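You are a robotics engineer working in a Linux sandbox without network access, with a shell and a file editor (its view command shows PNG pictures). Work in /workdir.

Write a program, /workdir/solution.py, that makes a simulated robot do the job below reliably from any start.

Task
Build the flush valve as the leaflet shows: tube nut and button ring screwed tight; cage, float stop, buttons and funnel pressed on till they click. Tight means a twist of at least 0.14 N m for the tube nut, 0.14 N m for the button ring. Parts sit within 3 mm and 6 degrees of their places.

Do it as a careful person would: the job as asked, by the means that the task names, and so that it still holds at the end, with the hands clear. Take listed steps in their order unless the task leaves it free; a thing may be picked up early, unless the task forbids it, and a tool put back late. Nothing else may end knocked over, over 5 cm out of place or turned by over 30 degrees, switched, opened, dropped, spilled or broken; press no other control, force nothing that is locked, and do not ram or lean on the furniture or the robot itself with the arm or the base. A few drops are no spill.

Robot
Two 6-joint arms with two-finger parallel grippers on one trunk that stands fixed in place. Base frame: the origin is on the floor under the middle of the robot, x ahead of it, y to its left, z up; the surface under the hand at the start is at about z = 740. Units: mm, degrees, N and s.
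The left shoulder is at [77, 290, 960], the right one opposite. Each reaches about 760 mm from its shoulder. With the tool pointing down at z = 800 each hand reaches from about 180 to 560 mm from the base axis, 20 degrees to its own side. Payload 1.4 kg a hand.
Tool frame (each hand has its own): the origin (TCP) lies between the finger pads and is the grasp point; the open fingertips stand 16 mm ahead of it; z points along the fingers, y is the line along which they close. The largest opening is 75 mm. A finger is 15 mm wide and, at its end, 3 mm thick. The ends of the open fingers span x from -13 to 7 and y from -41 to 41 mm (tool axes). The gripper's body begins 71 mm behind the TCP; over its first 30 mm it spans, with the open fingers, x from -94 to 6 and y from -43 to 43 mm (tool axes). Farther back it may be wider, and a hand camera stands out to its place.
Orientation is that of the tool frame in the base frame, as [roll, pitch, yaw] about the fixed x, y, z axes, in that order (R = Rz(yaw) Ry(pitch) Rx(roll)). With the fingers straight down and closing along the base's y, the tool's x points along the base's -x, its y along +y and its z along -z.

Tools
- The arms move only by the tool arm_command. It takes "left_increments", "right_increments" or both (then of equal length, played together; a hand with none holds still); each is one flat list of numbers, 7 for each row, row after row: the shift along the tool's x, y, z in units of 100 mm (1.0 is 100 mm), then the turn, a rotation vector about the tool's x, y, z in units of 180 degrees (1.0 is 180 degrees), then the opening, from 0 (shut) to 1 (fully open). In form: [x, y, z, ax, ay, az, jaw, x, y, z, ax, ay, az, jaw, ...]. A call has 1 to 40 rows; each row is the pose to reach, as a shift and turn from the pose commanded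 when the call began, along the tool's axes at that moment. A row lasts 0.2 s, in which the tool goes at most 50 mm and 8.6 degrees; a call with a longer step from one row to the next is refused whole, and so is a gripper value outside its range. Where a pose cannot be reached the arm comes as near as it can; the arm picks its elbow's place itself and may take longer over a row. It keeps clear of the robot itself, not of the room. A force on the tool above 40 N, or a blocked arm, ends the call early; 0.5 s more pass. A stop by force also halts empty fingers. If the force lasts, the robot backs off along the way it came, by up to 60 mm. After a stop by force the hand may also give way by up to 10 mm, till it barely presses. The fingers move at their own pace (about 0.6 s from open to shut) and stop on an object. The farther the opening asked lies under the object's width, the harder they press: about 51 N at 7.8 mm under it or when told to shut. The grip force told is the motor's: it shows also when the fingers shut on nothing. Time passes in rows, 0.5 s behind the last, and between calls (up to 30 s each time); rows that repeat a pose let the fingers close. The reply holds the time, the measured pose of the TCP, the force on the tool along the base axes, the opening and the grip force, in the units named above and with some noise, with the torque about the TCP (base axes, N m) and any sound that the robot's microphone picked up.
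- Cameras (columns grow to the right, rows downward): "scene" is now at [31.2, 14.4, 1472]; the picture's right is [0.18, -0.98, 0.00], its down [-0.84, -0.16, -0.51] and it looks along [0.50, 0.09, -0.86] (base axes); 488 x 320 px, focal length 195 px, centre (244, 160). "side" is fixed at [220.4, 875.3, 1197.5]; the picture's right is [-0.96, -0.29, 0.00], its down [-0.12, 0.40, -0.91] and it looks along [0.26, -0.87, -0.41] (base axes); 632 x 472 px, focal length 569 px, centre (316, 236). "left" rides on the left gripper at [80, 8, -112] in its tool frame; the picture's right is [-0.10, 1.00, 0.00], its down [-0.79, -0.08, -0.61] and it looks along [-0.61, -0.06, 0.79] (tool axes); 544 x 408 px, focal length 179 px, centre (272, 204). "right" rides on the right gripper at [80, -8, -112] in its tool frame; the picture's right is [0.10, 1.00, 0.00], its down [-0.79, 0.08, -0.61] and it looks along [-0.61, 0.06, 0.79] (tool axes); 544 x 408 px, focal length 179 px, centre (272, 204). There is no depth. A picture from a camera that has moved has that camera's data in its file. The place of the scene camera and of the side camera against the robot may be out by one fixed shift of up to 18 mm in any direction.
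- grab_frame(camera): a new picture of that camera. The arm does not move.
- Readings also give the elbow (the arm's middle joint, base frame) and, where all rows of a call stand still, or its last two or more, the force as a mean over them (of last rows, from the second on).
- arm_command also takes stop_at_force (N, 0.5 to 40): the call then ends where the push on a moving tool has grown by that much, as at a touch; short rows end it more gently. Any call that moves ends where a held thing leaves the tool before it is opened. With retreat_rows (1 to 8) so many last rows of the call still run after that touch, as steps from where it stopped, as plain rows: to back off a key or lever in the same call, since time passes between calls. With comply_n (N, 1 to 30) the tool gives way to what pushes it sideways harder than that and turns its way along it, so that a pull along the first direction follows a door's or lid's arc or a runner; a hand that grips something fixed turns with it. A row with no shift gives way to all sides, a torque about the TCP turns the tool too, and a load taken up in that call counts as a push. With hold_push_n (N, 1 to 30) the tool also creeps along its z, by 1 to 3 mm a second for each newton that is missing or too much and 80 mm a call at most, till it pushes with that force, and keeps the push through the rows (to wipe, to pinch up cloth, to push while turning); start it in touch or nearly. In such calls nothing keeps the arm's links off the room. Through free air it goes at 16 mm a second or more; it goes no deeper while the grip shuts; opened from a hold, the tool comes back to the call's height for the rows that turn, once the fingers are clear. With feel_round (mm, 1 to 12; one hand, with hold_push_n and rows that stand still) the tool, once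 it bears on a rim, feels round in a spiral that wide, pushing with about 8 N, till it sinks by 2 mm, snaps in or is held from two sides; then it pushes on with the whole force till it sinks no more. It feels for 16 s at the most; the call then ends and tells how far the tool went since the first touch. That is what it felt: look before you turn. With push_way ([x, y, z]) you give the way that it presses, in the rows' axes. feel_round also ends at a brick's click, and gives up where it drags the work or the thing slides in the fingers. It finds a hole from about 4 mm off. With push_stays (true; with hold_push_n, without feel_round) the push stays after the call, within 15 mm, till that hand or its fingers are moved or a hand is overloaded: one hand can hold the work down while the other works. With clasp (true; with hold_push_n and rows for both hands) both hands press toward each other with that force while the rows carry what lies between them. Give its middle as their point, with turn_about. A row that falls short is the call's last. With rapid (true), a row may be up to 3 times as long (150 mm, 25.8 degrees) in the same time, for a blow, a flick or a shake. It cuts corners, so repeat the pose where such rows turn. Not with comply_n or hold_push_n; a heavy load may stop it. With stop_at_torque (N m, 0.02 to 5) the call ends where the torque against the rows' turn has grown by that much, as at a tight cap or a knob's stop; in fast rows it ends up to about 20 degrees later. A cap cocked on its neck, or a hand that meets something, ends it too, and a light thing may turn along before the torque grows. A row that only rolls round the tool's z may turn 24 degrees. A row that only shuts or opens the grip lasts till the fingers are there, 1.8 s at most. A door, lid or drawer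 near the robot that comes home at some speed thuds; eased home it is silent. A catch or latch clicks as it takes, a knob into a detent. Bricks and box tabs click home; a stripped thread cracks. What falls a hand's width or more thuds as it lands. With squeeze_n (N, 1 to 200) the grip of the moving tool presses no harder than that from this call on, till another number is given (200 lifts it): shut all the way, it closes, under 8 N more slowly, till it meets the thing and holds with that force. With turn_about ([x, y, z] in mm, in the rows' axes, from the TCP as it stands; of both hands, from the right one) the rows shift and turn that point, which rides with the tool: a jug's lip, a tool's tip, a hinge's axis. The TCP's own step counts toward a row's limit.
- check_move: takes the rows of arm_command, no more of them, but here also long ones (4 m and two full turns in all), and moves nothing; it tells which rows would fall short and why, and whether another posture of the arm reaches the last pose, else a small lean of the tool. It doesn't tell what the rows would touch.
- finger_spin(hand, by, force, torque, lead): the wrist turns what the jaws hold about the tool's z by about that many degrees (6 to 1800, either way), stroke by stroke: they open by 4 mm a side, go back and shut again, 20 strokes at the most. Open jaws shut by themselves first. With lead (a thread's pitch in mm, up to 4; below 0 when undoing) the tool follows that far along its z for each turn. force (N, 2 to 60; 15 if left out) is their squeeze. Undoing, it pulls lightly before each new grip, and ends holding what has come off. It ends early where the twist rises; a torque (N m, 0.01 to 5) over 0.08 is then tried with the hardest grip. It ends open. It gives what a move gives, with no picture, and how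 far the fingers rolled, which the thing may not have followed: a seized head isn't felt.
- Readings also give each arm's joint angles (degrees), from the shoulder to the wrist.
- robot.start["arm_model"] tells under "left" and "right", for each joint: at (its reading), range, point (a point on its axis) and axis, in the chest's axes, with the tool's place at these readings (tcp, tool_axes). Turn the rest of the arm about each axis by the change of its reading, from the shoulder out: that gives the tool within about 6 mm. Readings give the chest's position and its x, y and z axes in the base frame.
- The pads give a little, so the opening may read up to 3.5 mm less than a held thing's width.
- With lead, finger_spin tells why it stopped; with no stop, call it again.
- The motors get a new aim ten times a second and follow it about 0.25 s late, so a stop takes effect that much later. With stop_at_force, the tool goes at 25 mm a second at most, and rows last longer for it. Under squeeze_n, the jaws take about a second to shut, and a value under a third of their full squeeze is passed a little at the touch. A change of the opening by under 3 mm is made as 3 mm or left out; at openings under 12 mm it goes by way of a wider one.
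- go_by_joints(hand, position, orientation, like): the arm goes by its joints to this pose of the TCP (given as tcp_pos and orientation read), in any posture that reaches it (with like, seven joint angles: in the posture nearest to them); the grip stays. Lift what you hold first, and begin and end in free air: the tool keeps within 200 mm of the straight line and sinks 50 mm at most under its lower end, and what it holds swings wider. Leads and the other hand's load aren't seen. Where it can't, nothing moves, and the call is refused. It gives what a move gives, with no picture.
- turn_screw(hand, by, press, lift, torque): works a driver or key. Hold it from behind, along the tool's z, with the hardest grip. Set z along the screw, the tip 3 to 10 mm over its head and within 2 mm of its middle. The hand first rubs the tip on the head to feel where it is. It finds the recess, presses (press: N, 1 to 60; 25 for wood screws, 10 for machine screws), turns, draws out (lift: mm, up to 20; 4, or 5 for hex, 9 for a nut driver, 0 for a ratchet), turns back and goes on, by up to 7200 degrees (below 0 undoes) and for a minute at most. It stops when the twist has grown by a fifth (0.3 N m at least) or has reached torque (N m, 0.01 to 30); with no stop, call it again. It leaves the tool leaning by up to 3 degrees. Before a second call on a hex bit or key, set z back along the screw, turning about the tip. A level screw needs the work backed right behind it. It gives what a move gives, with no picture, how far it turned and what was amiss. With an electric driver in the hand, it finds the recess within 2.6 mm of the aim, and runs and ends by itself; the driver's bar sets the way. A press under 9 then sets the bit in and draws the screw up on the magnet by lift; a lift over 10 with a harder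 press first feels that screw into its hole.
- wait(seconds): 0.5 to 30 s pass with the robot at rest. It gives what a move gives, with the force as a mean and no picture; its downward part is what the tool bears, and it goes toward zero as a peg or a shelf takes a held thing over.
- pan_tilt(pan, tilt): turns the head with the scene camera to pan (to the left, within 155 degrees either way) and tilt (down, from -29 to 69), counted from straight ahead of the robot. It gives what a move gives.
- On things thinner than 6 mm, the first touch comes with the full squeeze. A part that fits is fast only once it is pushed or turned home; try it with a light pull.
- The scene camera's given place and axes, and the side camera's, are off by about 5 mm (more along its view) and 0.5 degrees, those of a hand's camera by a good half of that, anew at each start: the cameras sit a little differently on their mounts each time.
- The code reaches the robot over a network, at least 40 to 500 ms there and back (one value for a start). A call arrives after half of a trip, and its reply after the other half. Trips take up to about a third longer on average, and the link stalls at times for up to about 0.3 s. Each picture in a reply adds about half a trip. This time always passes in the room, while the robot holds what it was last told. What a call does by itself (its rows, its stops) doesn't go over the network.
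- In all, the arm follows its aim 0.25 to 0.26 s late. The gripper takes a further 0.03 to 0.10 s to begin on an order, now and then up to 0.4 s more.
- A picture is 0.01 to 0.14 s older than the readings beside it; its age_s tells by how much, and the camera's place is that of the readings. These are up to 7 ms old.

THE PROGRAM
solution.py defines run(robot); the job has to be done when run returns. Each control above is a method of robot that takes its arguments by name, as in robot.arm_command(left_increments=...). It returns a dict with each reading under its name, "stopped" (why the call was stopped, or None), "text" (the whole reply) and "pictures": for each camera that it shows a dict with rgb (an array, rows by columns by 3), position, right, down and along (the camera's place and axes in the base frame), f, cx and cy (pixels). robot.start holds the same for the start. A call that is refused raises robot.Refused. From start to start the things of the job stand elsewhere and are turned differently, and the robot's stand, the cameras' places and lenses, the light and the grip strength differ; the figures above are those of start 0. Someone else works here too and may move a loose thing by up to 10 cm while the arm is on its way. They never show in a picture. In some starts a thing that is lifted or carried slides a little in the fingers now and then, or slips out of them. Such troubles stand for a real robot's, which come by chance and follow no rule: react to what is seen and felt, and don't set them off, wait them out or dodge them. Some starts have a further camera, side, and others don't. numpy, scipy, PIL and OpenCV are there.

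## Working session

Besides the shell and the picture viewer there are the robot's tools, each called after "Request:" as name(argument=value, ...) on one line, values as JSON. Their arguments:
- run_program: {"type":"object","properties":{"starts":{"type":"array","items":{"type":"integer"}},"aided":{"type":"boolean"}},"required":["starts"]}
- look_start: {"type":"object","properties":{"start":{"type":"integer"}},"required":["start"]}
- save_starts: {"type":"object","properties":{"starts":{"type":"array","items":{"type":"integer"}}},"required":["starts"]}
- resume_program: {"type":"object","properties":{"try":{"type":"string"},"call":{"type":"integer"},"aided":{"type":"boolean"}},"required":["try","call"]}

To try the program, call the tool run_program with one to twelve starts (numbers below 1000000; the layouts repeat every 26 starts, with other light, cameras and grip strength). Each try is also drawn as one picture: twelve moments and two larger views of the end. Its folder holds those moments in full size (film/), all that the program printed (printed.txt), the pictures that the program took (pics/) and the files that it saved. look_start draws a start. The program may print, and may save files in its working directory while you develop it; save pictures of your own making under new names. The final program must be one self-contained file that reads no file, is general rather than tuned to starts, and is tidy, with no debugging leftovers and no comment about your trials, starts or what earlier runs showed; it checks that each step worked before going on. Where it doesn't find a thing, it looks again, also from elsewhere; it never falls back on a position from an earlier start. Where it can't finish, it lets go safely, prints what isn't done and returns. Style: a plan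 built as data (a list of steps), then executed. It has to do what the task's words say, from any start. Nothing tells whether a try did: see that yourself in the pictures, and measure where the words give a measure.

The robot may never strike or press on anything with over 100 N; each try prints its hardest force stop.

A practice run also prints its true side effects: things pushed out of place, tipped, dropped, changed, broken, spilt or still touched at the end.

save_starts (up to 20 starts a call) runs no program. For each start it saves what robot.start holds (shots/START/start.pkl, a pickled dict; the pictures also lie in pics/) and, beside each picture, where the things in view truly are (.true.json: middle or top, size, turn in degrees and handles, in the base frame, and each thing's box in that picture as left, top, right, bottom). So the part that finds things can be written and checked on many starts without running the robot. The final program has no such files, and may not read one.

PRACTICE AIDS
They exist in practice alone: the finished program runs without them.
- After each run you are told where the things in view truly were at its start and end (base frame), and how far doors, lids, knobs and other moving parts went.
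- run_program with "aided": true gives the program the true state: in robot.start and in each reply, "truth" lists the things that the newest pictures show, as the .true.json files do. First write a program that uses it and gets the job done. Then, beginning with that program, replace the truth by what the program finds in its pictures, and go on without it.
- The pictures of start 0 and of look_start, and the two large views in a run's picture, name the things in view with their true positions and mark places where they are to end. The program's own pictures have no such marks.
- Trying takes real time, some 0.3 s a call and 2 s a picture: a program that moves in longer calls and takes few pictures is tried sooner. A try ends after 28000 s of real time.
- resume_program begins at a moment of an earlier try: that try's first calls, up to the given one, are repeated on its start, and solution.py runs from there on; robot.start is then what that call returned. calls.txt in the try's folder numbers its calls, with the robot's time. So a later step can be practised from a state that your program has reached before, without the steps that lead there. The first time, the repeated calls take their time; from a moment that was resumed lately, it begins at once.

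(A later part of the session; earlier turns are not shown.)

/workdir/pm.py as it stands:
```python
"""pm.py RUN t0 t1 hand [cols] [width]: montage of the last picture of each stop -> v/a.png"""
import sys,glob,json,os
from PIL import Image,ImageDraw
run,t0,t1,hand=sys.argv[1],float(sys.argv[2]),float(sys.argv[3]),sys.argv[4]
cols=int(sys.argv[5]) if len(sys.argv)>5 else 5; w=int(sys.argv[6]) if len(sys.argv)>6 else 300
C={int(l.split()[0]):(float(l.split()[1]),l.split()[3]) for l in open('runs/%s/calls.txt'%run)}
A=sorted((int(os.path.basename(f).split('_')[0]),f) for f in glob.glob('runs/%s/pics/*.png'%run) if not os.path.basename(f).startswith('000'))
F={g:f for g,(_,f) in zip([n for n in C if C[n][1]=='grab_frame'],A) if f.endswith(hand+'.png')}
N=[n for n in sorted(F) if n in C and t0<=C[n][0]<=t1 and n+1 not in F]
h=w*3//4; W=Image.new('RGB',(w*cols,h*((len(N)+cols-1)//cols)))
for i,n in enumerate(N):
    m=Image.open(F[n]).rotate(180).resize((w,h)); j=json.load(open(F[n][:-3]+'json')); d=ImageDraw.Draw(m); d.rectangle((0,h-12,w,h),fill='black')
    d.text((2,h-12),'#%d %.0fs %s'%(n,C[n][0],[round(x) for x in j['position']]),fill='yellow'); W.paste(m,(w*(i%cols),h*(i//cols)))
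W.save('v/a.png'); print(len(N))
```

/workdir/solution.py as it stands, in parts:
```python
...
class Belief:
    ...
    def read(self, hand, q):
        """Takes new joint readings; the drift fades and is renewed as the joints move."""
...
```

Request:
run_program(starts=[194,174,175,176,177,184])

```text
start 194: the program ran to its end; ended at 1847 s after 1192 calls; force stops 0; side effects: none; picture: runs/057_start194/film.png
truly, at the start (base frame, mm): valve foot middle [459.0, 155.0, 790.0], turned -165.0 degrees; valve seal middle [306.0, 421.0, 747.0], turned 73.0 degrees; valve piston middle [343.0, 610.0, 774.0], turned -119.0 degrees; ring float middle [554.0, 428.0, 755.0], turned -134.0 degrees; overflow tube middle [513.0, 6.0, 807.0], turned -85.0 degrees; side float middle [270.0, 314.0, 754.0], turned -16.0 degrees; valve cover middle [390.0, -184.0, 755.0], turned -99.0 degrees; tube nut middle [327.0, 85.0, 747.0], turned -41.0 degrees; valve cage middle [283.0, 233.0, 768.0], turned 93.0 degrees; float stop middle [413.0, 405.0, 748.0], turned 144.0 degrees; button ring middle [421.0, -53.0, 747.0], turned -62.0 degrees; large flush button middle [604.0, 299.0, 749.0], turned -98.0 degrees; small flush button middle [315.0, 26.0, 747.0], turned -102.0 degrees; overflow funnel middle [298.0, -57.0, 753.0], turned -39.0 degrees
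truly, at the end (base frame, mm): valve foot middle [280.0, -56.0, 790.0], turned -105.0 degrees; valve seal middle [283.0, -47.0, 763.0], turned 18.0 degrees; valve piston middle [282.0, -48.0, 804.0], turned 120.0 degrees; ring float middle [282.0, -48.0, 789.0], turned 106.0 degrees; overflow tube middle [266.0, -109.0, 823.0], turned -62.0 degrees; side float middle [296.0, 1.0, 804.0], turned -3.0 degrees; valve cover middle [275.0, -72.0, 864.0], turned -105.0 degrees; tube nut middle [266.0, -109.0, 772.0], turned -83.0 degrees; valve cage middle [283.0, -47.0, 806.0], turned -2.0 degrees; float stop middle [295.0, 1.0, 837.0], turned 107.0 degrees; button ring middle [282.0, -47.0, 870.0], turned -67.0 degrees; large flush button middle [284.0, -37.0, 880.0], turned 128.0 degrees; small flush button middle [279.0, -58.0, 880.0], turned -56.0 degrees; overflow funnel middle [266.0, -109.0, 891.0], turned 178.0 degrees
Trouble: the nut sticks on its way down
The nut is tight at 0.54 N m.
The cage has clicked.
The float stop has clicked.
The button ring is tight at 0.39 N m.
The small button has clicked.
Trouble: the left hand does not get round the large button
Trouble: the left hand does not get round the large button
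The large button has clicked.
The funnel has clicked.
The valve is built.

start 174: the program ran to its end; ended at 1654 s after 1156 calls; force stops 0; side effects: none; picture: runs/057_start174/film.png
truly, at the start (base frame, mm): valve foot middle [451.0, -110.0, 790.0], turned 7.0 degrees; valve seal middle [609.0, 85.0, 747.0], turned -3.0 degrees; valve piston middle [564.0, 3.0, 774.0], turned -142.0 degrees; ring float middle [406.0, -18.0, 755.0], turned 98.0 degrees; overflow tube middle [531.0, -331.0, 807.0], turned -115.0 degrees; side float middle [336.0, 142.0, 754.0], turned 150.0 degrees; valve cover middle [326.0, -302.0, 755.0], turned 147.0 degrees; tube nut middle [577.0, -94.0, 747.0], turned 25.0 degrees; valve cage middle [509.0, 154.0, 768.0], turned 117.0 degrees; float stop middle [466.0, -27.0, 748.0], turned -147.0 degrees; button ring middle [444.0, -410.0, 747.0], turned -154.0 degrees; large flush button middle [633.0, -230.0, 749.0], turned 149.0 degrees; small flush button middle [508.0, -460.0, 747.0], turned 79.0 degrees; overflow funnel middle [718.0, -351.0, 753.0], turned -133.0 degrees
truly, at the end (base frame, mm): valve foot middle [308.0, -42.0, 790.0], turned -107.0 degrees; valve seal middle [311.0, -33.0, 763.0], turned -34.0 degrees; valve piston middle [310.0, -34.0, 804.0], turned 175.0 degrees; ring float middle [310.0, -33.0, 789.0], turned -146.0 degrees; overflow tube middle [292.0, -95.0, 823.0], turned -131.0 degrees; side float middle [326.0, 14.0, 804.0], turned 125.0 degrees; valve cover middle [303.0, -59.0, 864.0], turned -106.0 degrees; tube nut middle [291.0, -95.0, 772.0], turned 25.0 degrees; valve cage middle [310.0, -34.0, 806.0], turned 24.0 degrees; float stop middle [325.0,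 14.0, 837.0], turned -91.0 degrees; button ring middle [310.0, -33.0, 870.0], turned -72.0 degrees; large flush button middle [313.0, -24.0, 880.0], turned -121.0 degrees; small flush button middle [307.0, -45.0, 880.0], turned -58.0 degrees; overflow funnel middle [291.0, -95.0, 891.0], turned -161.0 degrees
Trouble: the foot is not where it was
The nut is tight at 0.49 N m.
The cage has clicked.
The float stop has clicked.
The button ring is tight at 0.37 N m.
The small button has clicked.
The large button has clicked.
The funnel has clicked.
The valve is built.

start 175: the program ran to its end; ended at 1552 s after 1106 calls; force stops 0; side effects: none; picture: runs/057_start175/film.png
truly, at the start (base frame, mm): valve foot middle [477.0, -118.0, 790.0], turned -130.0 degrees; valve seal middle [336.0, 152.0, 747.0], turned 126.0 degrees; valve piston middle [266.0, 315.0, 774.0], turned -119.0 degrees; ring float middle [268.0, 49.0, 755.0], turned -132.0 degrees; overflow tube middle [350.0, -290.0, 807.0], turned -104.0 degrees; side float middle [396.0, 36.0, 754.0], turned 128.0 degrees; valve cover middle [529.0, -403.0, 755.0], turned 84.0 degrees; tube nut middle [439.0, -280.0, 747.0], turned -47.0 degrees; valve cage middle [485.0, 256.0, 768.0], turned 144.0 degrees; float stop middle [276.0, -142.0, 748.0], turned 39.0 degrees; button ring middle [266.0, -366.0, 747.0], turned -33.0 degrees; large flush button middle [216.0, -232.0, 749.0], turned -5.0 degrees; small flush button middle [312.0, -44.0, 747.0], turned -51.0 degrees; overflow funnel middle [325.0, -231.0, 753.0], turned -176.0 degrees
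truly, at the end (base frame, mm): valve foot middle [311.0, 40.0, 790.0], turned 85.0 degrees; valve seal middle [310.0, 31.0, 763.0], turned -140.0 degrees; valve piston middle [310.0, 31.0, 804.0], turned 31.0 degrees; ring float middle [310.0, 31.0, 789.0], turned 59.0 degrees; overflow tube middle [315.0, 94.0, 823.0], turned -5.0 degrees; side float middle [305.0, -19.0, 804.0], turned 89.0 degrees; valve cover middle [312.0, 57.0, 864.0], turned 86.0 degrees; tube nut middle [315.0, 94.0, 772.0], turned -162.0 degrees; valve cage middle [310.0, 31.0, 806.0], turned -21.0 degrees; float stop middle [305.0, -19.0, 837.0], turned 109.0 degrees; button ring middle [310.0, 31.0, 870.0], turned 78.0 degrees; large flush button middle [309.0, 21.0, 880.0], turned -119.0 degrees; small flush button middle [311.0, 43.0, 880.0], turned 5.0 degrees; overflow funnel middle [315.0, 94.0, 891.0], turned -156.0 degrees
Trouble: the nut sticks on its way down
The nut is tight at 0.42 N m.
The cage has clicked.
The float stop has clicked.
The button ring is tight at 0.40 N m.
The small button has clicked.
The large button has clicked.
The funnel has clicked.
The valve is built.

start 176: the program ran to its end; ended at 1809 s after 1392 calls; force stops 0; side effects: none; picture: runs/057_start176/film.png
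truly, at the start (base frame, mm): valve foot middle [602.0, 217.0, 790.0], turned -28.0 degrees; valve seal middle [444.0, -150.0, 747.0], turned -59.0 degrees; valve piston middle [462.0, 26.0, 774.0], turned 93.0 degrees; ring float middle [380.0, 290.0, 755.0], turned 130.0 degrees; overflow tube middle [617.0, -325.0, 807.0], turned -87.0 degrees; side float middle [686.0, 91.0, 754.0], turned -144.0 degrees; valve cover middle [587.0, -200.0, 755.0], turned 16.0 degrees; tube nut middle [340.0, -158.0, 747.0], turned -121.0 degrees; valve cage middle [589.0, 49.0, 768.0], turned 172.0 degrees; float stop middle [500.0, -51.0, 748.0], turned 101.0 degrees; button ring middle [397.0, -332.0, 747.0], turned -100.0 degrees; large flush button middle [497.0, -439.0, 749.0], turned 3.0 degrees; small flush button middle [401.0, -212.0, 747.0], turned -143.0 degrees; overflow funnel middle [460.0, -510.0, 753.0], turned 56.0 degrees
truly, at the end (base frame, mm): valve foot middle [383.0, 110.0, 790.0], turned 81.0 degrees; valve seal middle [382.0, 101.0, 763.0], turned 176.0 degrees; valve piston middle [382.0, 101.0, 804.0], turned 4.0 degrees; ring float middle [383.0, 101.0, 789.0], turned 77.0 degrees; overflow tube middle [391.0, 165.0, 823.0], turned -56.0 degrees; side float middle [374.0, 52.0, 804.0], turned 79.0 degrees; valve cover middle [386.0, 128.0, 864.0], turned 83.0 degrees; tube nut middle [391.0, 165.0, 772.0], turned 96.0 degrees; valve cage middle [381.0, 101.0, 806.0], turned -108.0 degrees; float stop middle [374.0, 52.0, 837.0], turned -162.0 degrees; button ring middle [382.0, 102.0, 870.0], turned 41.0 degrees; large flush button middle [381.0, 92.0, 880.0], turned 2.0 degrees; small flush button middle [384.0, 114.0, 880.0], turned -140.0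 degrees; overflow funnel middle [391.0, 165.0, 891.0], turned 145.0 degrees
The nut is tight at 0.41 N m.
The cage has clicked.
The float stop has clicked.
The button ring is tight at 0.40 N m.
The small button has clicked.
The large button has clicked.
The funnel has clicked.
The valve is built.

start 177: the program ran to its end; ended at 1734 s after 1251 calls; force stops 0; side effects: none; picture: runs/057_start177/film.png
truly, at the start (base frame, mm): valve foot middle [459.0, 70.0, 790.0], turned 104.0 degrees; valve seal middle [414.0, 221.0, 747.0], turned 62.0 degrees; valve piston middle [485.0, 444.0, 774.0], turned 57.0 degrees; ring float middle [329.0, 47.0, 755.0], turned 146.0 degrees; overflow tube middle [568.0, -26.0, 807.0], turned -119.0 degrees; side float middle [512.0, 253.0, 754.0], turned -77.0 degrees; valve cover middle [337.0, -192.0, 755.0], turned 90.0 degrees; tube nut middle [258.0, -237.0, 747.0], turned 41.0 degrees; valve cage middle [373.0, 405.0, 768.0], turned 70.0 degrees; float stop middle [416.0, 334.0, 748.0], turned -50.0 degrees; button ring middle [353.0, -308.0, 747.0], turned 60.0 degrees; large flush button middle [363.0, -11.0, 749.0], turned 174.0 degrees; small flush button middle [422.0, -89.0, 747.0], turned 61.0 degrees; overflow funnel middle [549.0, -277.0, 753.0], turned 104.0 degrees
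truly, at the end (base frame, mm): valve foot middle [329.0, 62.0, 790.0], turned 89.0 degrees; valve seal middle [329.0, 52.0, 763.0], turned 135.0 degrees; valve piston middle [329.0, 53.0, 804.0], turned -94.0 degrees; ring float middle [328.0, 53.0, 789.0], turned 164.0 degrees; overflow tube middle [330.0, 117.0, 823.0], turned -29.0 degrees; side float middle [327.0, 3.0, 804.0], turned 106.0 degrees; valve cover middle [330.0, 79.0, 864.0], turned 88.0 degrees; tube nut middle [331.0, 117.0, 772.0], turned -70.0 degrees; valve cage middle [329.0, 53.0, 806.0], turned -6.0 degrees; float stop middle [328.0, 3.0, 837.0], turned 179.0 degrees; button ring middle [329.0, 53.0, 870.0], turned 55.0 degrees; large flush button middle [328.0, 43.0, 880.0], turned 67.0 degrees; small flush button middle [329.0, 65.0, 880.0], turned -63.0 degrees; overflow funnel middle [331.0, 117.0, 891.0], turned 135.0 degrees
The nut is tight at 0.44 N m.
The cage has clicked.
The float stop has clicked.
The button ring is tight at 0.39 N m.
The small button has clicked.
The large button has clicked.
The funnel has clicked.
The valve is built.

start 184: the program ran to its end; ended at 1684 s after 1103 calls; force stops 0; side effects: none; picture: runs/057_start184/film.png
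truly, at the start (base frame, mm): valve foot middle [501.0, 58.0, 790.0], turned 161.0 degrees; valve seal middle [329.0, 111.0, 747.0], turned 176.0 degrees; valve piston middle [504.0, 245.0, 774.0], turned 106.0 degrees; ring float middle [606.0, -109.0, 755.0], turned 48.0 degrees; overflow tube middle [543.0, -123.0, 807.0], turned -74.0 degrees; side float middle [376.0, 245.0, 754.0], turned 76.0 degrees; valve cover middle [343.0, -351.0, 755.0], turned -148.0 degrees; tube nut middle [522.0, -46.0, 747.0], turned 155.0 degrees; valve cage middle [335.0, 493.0, 768.0], turned -157.0 degrees; float stop middle [353.0, 186.0, 748.0], turned 99.0 degrees; button ring middle [500.0, -395.0, 747.0], turned 57.0 degrees; large flush button middle [496.0, -106.0, 749.0], turned -70.0 degrees; small flush button middle [320.0, -51.0, 747.0], turned -19.0 degrees; overflow funnel middle [538.0, -195.0, 753.0], turned 26.0 degrees
truly, at the end (base frame, mm): valve foot middle [335.0, -47.0, 790.0], turned -97.0 degrees; valve seal middle [337.0, -38.0, 763.0], turned 19.0 degrees; valve piston middle [336.0, -38.0, 804.0], turned 37.0 degrees; ring float middle [337.0, -37.0, 789.0], turned 75.0 degrees; overflow tube middle [329.0, -101.0, 823.0], turned -139.0 degrees; side float middle [342.0, 12.0, 804.0], turned 48.0 degrees; valve cover middle [334.0, -64.0, 864.0], turned -96.0 degrees; tube nut middle [329.0, -101.0, 772.0], turned -58.0 degrees; valve cage middle [336.0, -38.0, 806.0], turned 90.0 degrees; float stop middle [343.0, 12.0, 837.0], turned 71.0 degrees; button ring middle [336.0, -38.0, 870.0], turned 113.0 degrees; large flush button middle [337.0, -28.0, 880.0], turned -5.0 degrees; small flush button middle [335.0, -50.0, 880.0], turned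 76.0 degrees; overflow funnel middle [329.0, -101.0, 891.0], turned -98.0 degrees
The nut is tight at 0.51 N m.
The cage has clicked.
The float stop has clicked.
The button ring is tight at 0.38 N m.
The small button has clicked.
The large button has clicked.
The funnel has clicked.
The valve is built.
```

Request:
run_program(starts=[196,185,186,192,189])

```text
start 196: the program ran to its end; ended at 2128 s after 1538 calls; force stops 0; side effects: none; picture: runs/058_start196/film.png
truly, at the start (base frame, mm): valve foot middle [517.0, 126.0, 790.0], turned 83.0 degrees; valve seal middle [488.0, 259.0, 747.0], turned 100.0 degrees; valve piston middle [569.0, 263.0, 774.0], turned 168.0 degrees; ring float middle [456.0, 400.0, 755.0], turned -151.0 degrees; overflow tube middle [552.0, -198.0, 807.0], turned -117.0 degrees; side float middle [699.0, 133.0, 754.0], turned -78.0 degrees; valve cover middle [573.0, -319.0, 755.0], turned 100.0 degrees; tube nut middle [452.0, -83.0, 747.0], turned 47.0 degrees; valve cage middle [668.0, 282.0, 768.0], turned -104.0 degrees; float stop middle [685.0, 77.0, 748.0], turned -128.0 degrees; button ring middle [465.0, -184.0, 747.0], turned -123.0 degrees; large flush button middle [618.0, 59.0, 749.0], turned 125.0 degrees; small flush button middle [451.0, -248.0, 747.0], turned -162.0 degrees; overflow funnel middle [709.0, -250.0, 753.0], turned -51.0 degrees
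truly, at the end (base frame, mm): valve foot middle [442.0, 95.0, 790.0], turned 72.0 degrees; valve seal middle [439.0, 86.0, 763.0], turned 115.0 degrees; valve piston middle [440.0, 86.0, 804.0], turned 40.0 degrees; ring float middle [440.0, 87.0, 789.0], turned 84.0 degrees; overflow tube middle [460.0, 147.0, 823.0], turned -48.0 degrees; side float middle [424.0, 38.0, 804.0], turned 170.0 degrees; valve cover middle [448.0, 110.0, 864.0], turned 71.0 degrees; tube nut middle [459.0, 147.0, 772.0], turned -92.0 degrees; valve cage middle [439.0, 86.0, 806.0], turned 94.0 degrees; float stop middle [424.0, 38.0, 837.0], turned 161.0 degrees; button ring middle [440.0, 86.0, 876.0], turned -83.0 degrees; large flush button middle [436.0, 76.0, 880.0], turned 56.0 degrees; small flush button middle [444.0, 97.0, 880.0], turned -160.0 degrees; overflow funnel middle [779.0, -281.0, 758.0], turned -155.0 degrees
Trouble: the nut sticks on its way down
The nut is tight at 0.61 N m.
Trouble: stopped in row 7 (left hand): the held thing left the tool; the commanded pose is now the measured one
The cage has clicked.
The float stop has clicked.
The button ring is tight at 0.28 N m.
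Trouble: the small button has not clicked
The small button has clicked.
The large button has clicked.
Trouble: the right hand does not get round the funnel
Trouble: the right hand does not get round the funnel
Trouble: the funnel is not where it was
Trouble: the funnel is not where it was
Trouble: no grasp brings the funnel nearer to its place
Trouble: no grasp brings the funnel nearer to its place
Trouble: no grasp brings the funnel nearer to its place
Trouble: no grasp brings the funnel nearer to its place
Trouble: no grasp brings the funnel nearer to its place
Trouble: no grasp brings the funnel nearer to its place
Not done: funnel

start 185: the program ran to its end; ended at 2514 s after 1503 calls; force stops 0; side effects: none; picture: runs/058_start185/film.png
truly, at the start (base frame, mm): valve foot middle [502.0, -67.0, 790.0], turned 93.0 degrees; valve seal middle [384.0, -82.0, 747.0], turned 175.0 degrees; valve piston middle [369.0, 361.0, 774.0], turned -18.0 degrees; ring float middle [424.0, 111.0, 755.0], turned 176.0 degrees; overflow tube middle [648.0, -126.0, 807.0], turned -84.0 degrees; side float middle [403.0, 50.0, 754.0], turned -101.0 degrees; valve cover middle [484.0, -453.0, 755.0], turned 52.0 degrees; tube nut middle [633.0, 3.0, 747.0], turned -98.0 degrees; valve cage middle [549.0, 126.0, 768.0], turned -170.0 degrees; float stop middle [721.0, 278.0, 748.0], turned -64.0 degrees; button ring middle [394.0, -179.0, 747.0], turned 67.0 degrees; large flush button middle [675.0, -274.0, 749.0], turned -42.0 degrees; small flush button middle [404.0, 5.0, 747.0], turned 26.0 degrees; overflow funnel middle [503.0, -242.0, 753.0], turned -29.0 degrees
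truly, at the end (base frame, mm): valve foot middle [379.0, 146.0, 790.0], turned 78.0 degrees; valve seal middle [378.0, 138.0, 763.0], turned 114.0 degrees; valve piston middle [377.0, 138.0, 804.0], turned -91.0 degrees; ring float middle [377.0, 138.0, 789.0], turned 18.0 degrees; overflow tube middle [390.0, 200.0, 823.0], turned -53.0 degrees; side float middle [367.0, 88.0, 804.0], turned -121.0 degrees; valve cover middle [382.0, 164.0, 864.0], turned 78.0 degrees; tube nut middle [390.0, 200.0, 772.0], turned -180.0 degrees; valve cage middle [377.0, 138.0, 806.0], turned 116.0 degrees; float stop middle [367.0, 89.0, 837.0], turned -155.0 degrees; button ring middle [377.0, 138.0, 870.0], turned 66.0 degrees; large flush button middle [375.0, 128.0, 880.0], turned 2.0 degrees; small flush button middle [379.0, 150.0, 880.0], turned -121.0 degrees; overflow funnel middle [390.0, 200.0, 891.0], turned 91.0 degrees
Trouble: stopped in row 6 (right hand): the held thing left the tool; the commanded pose is now the measured one
The nut is tight at 0.48 N m.
Trouble: stopped in row 4 (left hand): the held thing left the tool; the commanded pose is now the measured one
The cage has clicked.
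The float stop has clicked.
The button ring is tight at 0.35 N m.
Trouble: the small button has not clicked
The small button has clicked.
The large button has clicked.
The funnel has clicked.
The valve is built.

start 186: the program ran to its end; ended at 1627 s after 1189 calls; force stops 0; side effects: none; picture: runs/058_start186/film.png
truly, at the start (base frame, mm): valve foot middle [483.0, 337.0, 790.0], turned -88.0 degrees; valve seal middle [261.0, 14.0, 747.0], turned -24.0 degrees; valve piston middle [353.0, 227.0, 774.0], turned 78.0 degrees; ring float middle [468.0, 13.0, 755.0], turned -15.0 degrees; overflow tube middle [466.0, -152.0, 807.0], turned -57.0 degrees; side float middle [620.0, 307.0, 754.0], turned 163.0 degrees; valve cover middle [341.0, -97.0, 755.0], turned -166.0 degrees; tube nut middle [336.0, -363.0, 747.0], turned 164.0 degrees; valve cage middle [350.0, 321.0, 768.0], turned -107.0 degrees; float stop middle [465.0, 81.0, 748.0], turned 170.0 degrees; button ring middle [462.0, -227.0, 747.0], turned 32.0 degrees; large flush button middle [529.0, -103.0, 749.0], turned -143.0 degrees; small flush button middle [511.0, -294.0, 747.0], turned 48.0 degrees; overflow funnel middle [371.0, -252.0, 753.0], turned 130.0 degrees
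truly, at the end (base frame, mm): valve foot middle [320.0, 57.0, 790.0], turned 83.0 degrees; valve seal middle [319.0, 48.0, 763.0], turned 6.0 degrees; valve piston middle [319.0, 48.0, 804.0], turned -30.0 degrees; ring float middle [319.0, 48.0, 789.0], turned -87.0 degrees; overflow tube middle [327.0, 111.0, 823.0], turned 13.0 degrees; side float middle [312.0, -1.0, 804.0], turned -88.0 degrees; valve cover middle [322.0, 74.0, 864.0], turned 84.0 degrees; tube nut middle [327.0, 112.0, 772.0], turned 33.0 degrees; valve cage middle [319.0, 48.0, 806.0], turned 25.0 degrees; float stop middle [313.0, -2.0, 837.0], turned 98.0 degrees; button ring middle [320.0, 48.0, 870.0], turned 114.0 degrees; large flush button middle [318.0, 38.0, 880.0], turned -19.0 degrees; small flush button middle [321.0, 60.0, 880.0], turned -49.0 degrees; overflow funnel middle [327.0, 112.0, 891.0], turned -105.0 degrees
The nut is tight at 0.48 N m.
The cage has clicked.
The float stop has clicked.
The button ring is tight at 0.37 N m.
The small button has clicked.
The large button has clicked.
The funnel has clicked.
The valve is built.

start 192: the program ran to its end; ended at 1582 s after 1286 calls; force stops 0; side effects: none; picture: runs/058_start192/film.png
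truly, at the start (base frame, mm): valve foot middle [388.0, 193.0, 790.0], turned -85.0 degrees; valve seal middle [385.0, 448.0, 747.0], turned 137.0 degrees; valve piston middle [441.0, -112.0, 774.0], turned 55.0 degrees; ring float middle [526.0, -8.0, 755.0], turned -82.0 degrees; overflow tube middle [654.0, -149.0, 807.0], turned -66.0 degrees; side float middle [526.0, 373.0, 754.0], turned -76.0 degrees; valve cover middle [660.0, -282.0, 755.0], turned -15.0 degrees; tube nut middle [627.0, 52.0, 747.0], turned -134.0 degrees; valve cage middle [507.0, 141.0, 768.0], turned 108.0 degrees; float stop middle [583.0, 399.0, 748.0], turned -51.0 degrees; button ring middle [458.0, -455.0, 747.0], turned -111.0 degrees; large flush button middle [442.0, -251.0, 749.0], turned 65.0 degrees; small flush button middle [343.0, -209.0, 747.0], turned -106.0 degrees; overflow funnel middle [444.0, -364.0, 753.0], turned 115.0 degrees
truly, at the end (base frame, mm): valve foot middle [380.0, 117.0, 790.0], turned 86.0 degrees; valve seal middle [379.0, 109.0, 763.0], turned 13.0 degrees; valve piston middle [380.0, 109.0, 804.0], turned 129.0 degrees; ring float middle [380.0, 109.0, 789.0], turned -143.0 degrees; overflow tube middle [384.0, 172.0, 823.0], turned -5.0 degrees; side float middle [376.0, 58.0, 804.0], turned -102.0 degrees; valve cover middle [381.0, 134.0, 864.0], turned 87.0 degrees; tube nut middle [384.0, 172.0, 772.0], turned 46.0 degrees; valve cage middle [379.0, 108.0, 806.0], turned 41.0 degrees; float stop middle [376.0, 58.0, 837.0], turned -79.0 degrees; button ring middle [380.0, 108.0, 870.0], turned 18.0 degrees; large flush button middle [379.0, 98.0, 880.0], turned 36.0 degrees; small flush button middle [380.0, 120.0, 880.0], turned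 -125.0 degrees; overflow funnel middle [384.0, 172.0, 891.0], turned 162.0 degrees
The nut is tight at 0.49 N m.
Trouble: the left hand does not get round the piston
The cage has clicked.
The float stop has clicked.
Trouble: the cover is not where it was
The button ring is tight at 0.36 N m.
The small button has clicked.
The large button has clicked.
The funnel has clicked.
The valve is built.

start 189: the program ran to its end; ended at 1638 s after 1155 calls; force stops 0; side effects: none; picture: runs/058_start189/film.png
truly, at the start (base frame, mm): valve foot middle [547.0, 212.0, 790.0], turned -87.0 degrees; valve seal middle [368.0, 428.0, 747.0], turned 46.0 degrees; valve piston middle [472.0, -50.0, 774.0], turned 109.0 degrees; ring float middle [266.0, 347.0, 755.0], turned -66.0 degrees; overflow tube middle [564.0, -81.0, 807.0], turned -106.0 degrees; side float middle [386.0, -30.0, 754.0], turned -110.0 degrees; valve cover middle [403.0, -309.0, 755.0], turned 43.0 degrees; tube nut middle [318.0, 103.0, 747.0], turned 63.0 degrees; valve cage middle [422.0, 245.0, 768.0], turned 56.0 degrees; float stop middle [470.0, 107.0, 748.0], turned -67.0 degrees; button ring middle [285.0, -293.0, 747.0], turned 39.0 degrees; large flush button middle [364.0, 30.0, 749.0], turned 32.0 degrees; small flush button middle [299.0, -80.0, 747.0], turned 171.0 degrees; overflow funnel middle [391.0, -128.0, 753.0], turned -86.0 degrees; leaflet middle [717.0, 126.0, 873.0], turned -88.0 degrees
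truly, at the end (base frame, mm): valve foot middle [303.0, 43.0, 790.0], turned 83.0 degrees; valve seal middle [302.0, 33.0, 763.0], turned -53.0 degrees; valve piston middle [302.0, 34.0, 804.0], turned 129.0 degrees; ring float middle [302.0, 35.0, 789.0], turned -119.0 degrees; overflow tube middle [309.0, 97.0, 823.0], turned -29.0 degrees; side float middle [296.0, -15.0, 804.0], turned -84.0 degrees; valve cover middle [305.0, 59.0, 864.0], turned 82.0 degrees; tube nut middle [310.0, 97.0, 772.0], turned -156.0 degrees; valve cage middle [302.0, 34.0, 806.0], turned 8.0 degrees; float stop middle [296.0, -16.0, 837.0], turned -161.0 degrees; button ring middle [302.0, 33.0, 870.0], turned 21.0 degrees; large flush button middle [300.0, 23.0, 880.0], turned 31.0 degrees; small flush button middle [303.0, 45.0, 880.0], turned -43.0 degrees; overflow funnel middle [310.0, 97.0, 891.0], turned -134.0 degrees
Trouble: the foot is not where it was
The nut is tight at 0.51 N m.
The cage has clicked.
The float stop has clicked.
The button ring is tight at 0.37 N m.
The small button has clicked.
The large button has clicked.
The funnel has clicked.
The valve is built.
```

```bash
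cd /workdir; md5sum solution.py sol_v5.py runs/058_start196/solution.py runs/057_start194/solution.py; python3 pm.py 058_start196 1780 2128 right 8 200; cp v/a.png v/f.png; grep -n "open(\|pickle\|truth\|np.load\|imread" solution.py | grep -v "opening(" | head; grep -n "^import\|^from" solution.py; awk '$4=="wait"{printf "%s:%s ",$1,$2}' runs/058_start196/calls.txt
```

```text
5fed37fd92320d9d65698ffc1cabadc0  solution.py
5fed37fd92320d9d65698ffc1cabadc0  sol_v5.py
5fed37fd92320d9d65698ffc1cabadc0  runs/058_start196/solution.py
5fed37fd92320d9d65698ffc1cabadc0  runs/057_start194/solution.py
39
8:from contextlib import suppress
9:from copy import copy
10:from dataclasses import dataclass
11:from functools import cached_property, lru_cache
12:from itertools import islice, product
14:import cv2
15:import numpy as np
16:from scipy.spatial import ConvexHull
17:from scipy.spatial.transform import Rotation
```

View /workdir/runs/058_start196/film.png

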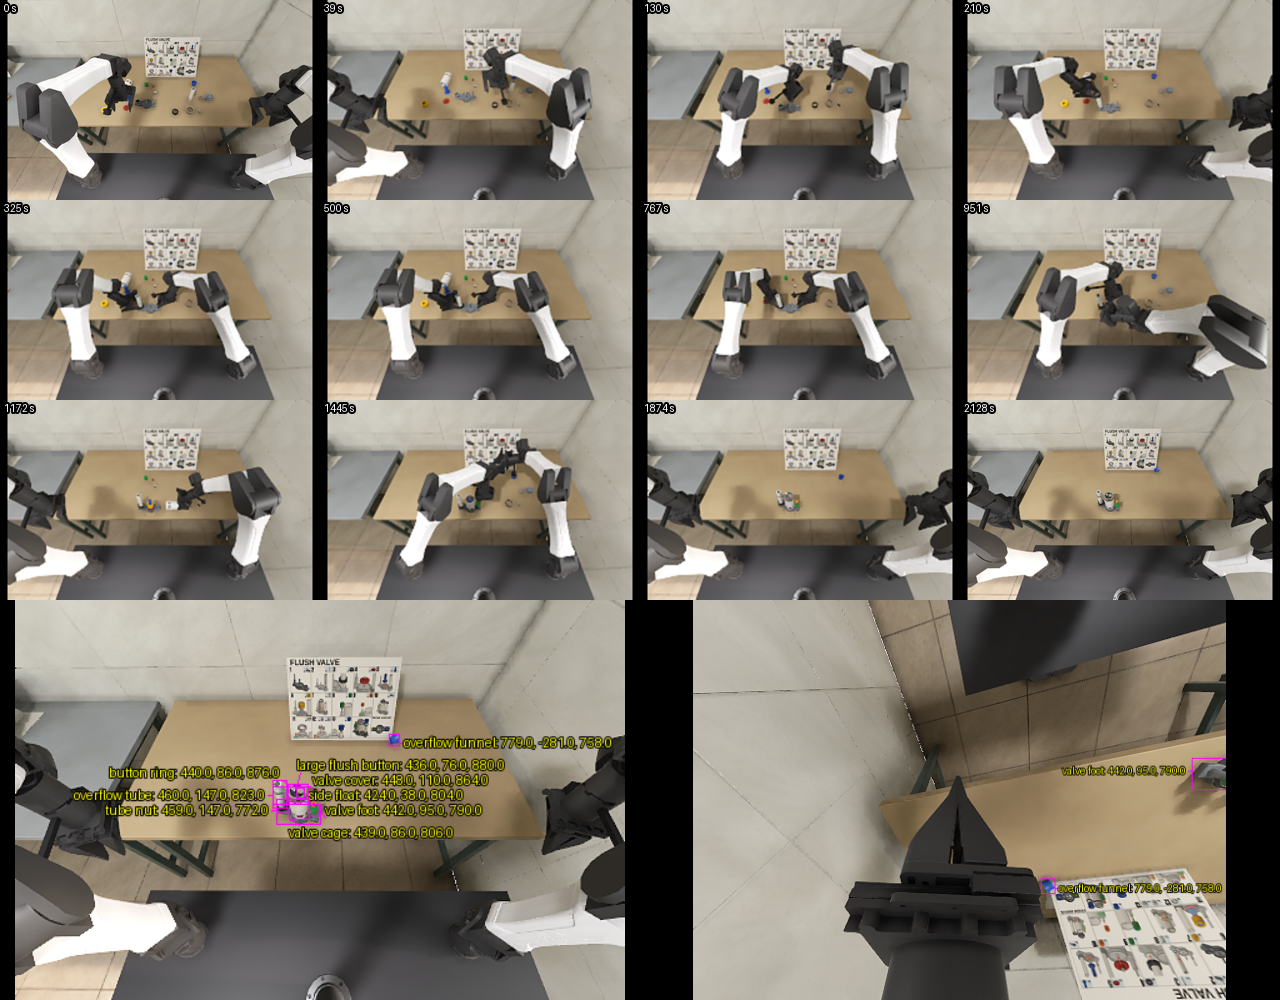

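View /workdir/v/f.png

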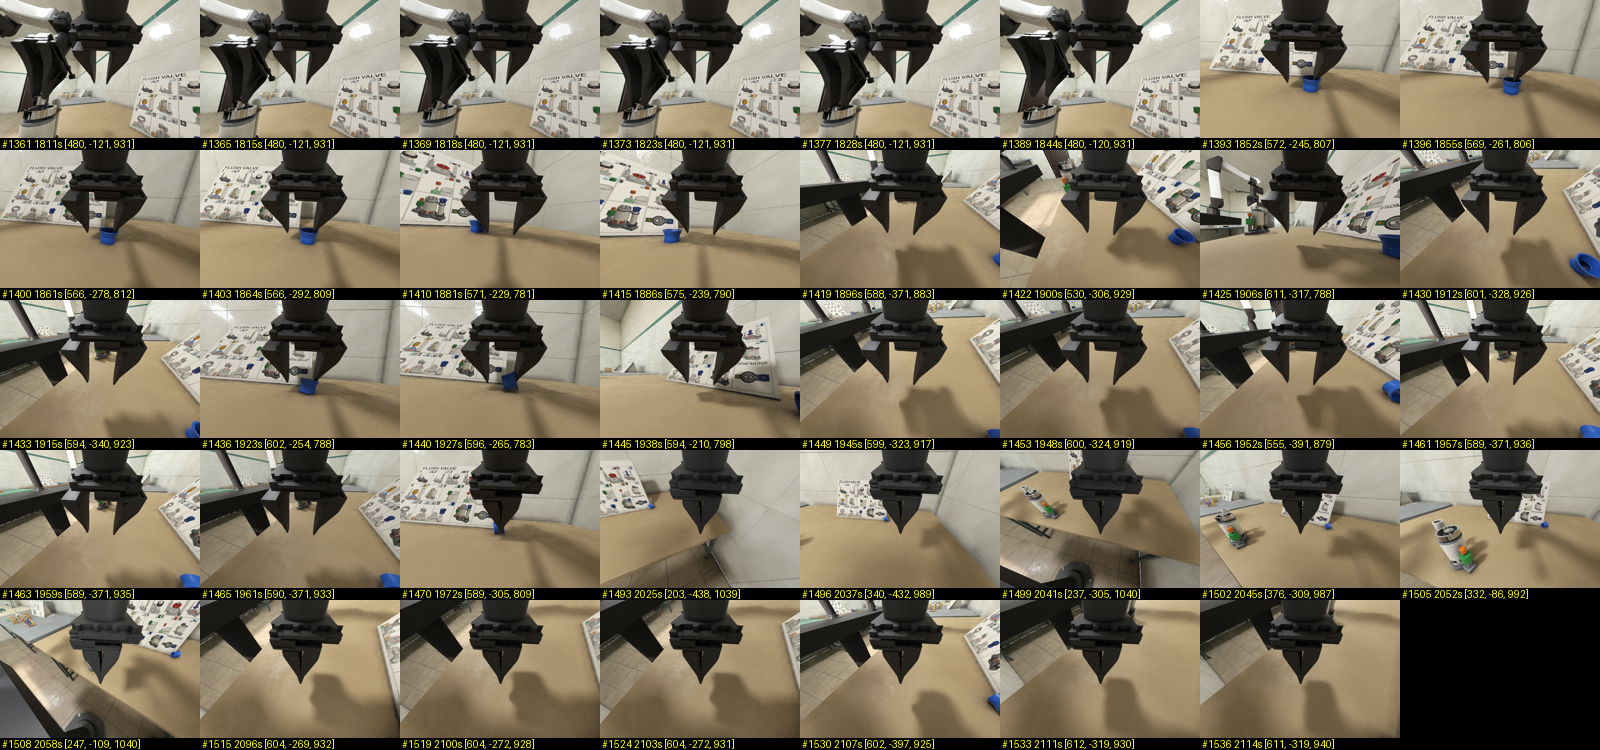

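```bash
cd /workdir; md5sum solution.py sol_v5.py; python3 -c "import ast;ast.parse(open('solution.py').read());print('parses')"
```

```text
5fed37fd92320d9d65698ffc1cabadc0  solution.py
5fed37fd92320d9d65698ffc1cabadc0  sol_v5.py
parses
```

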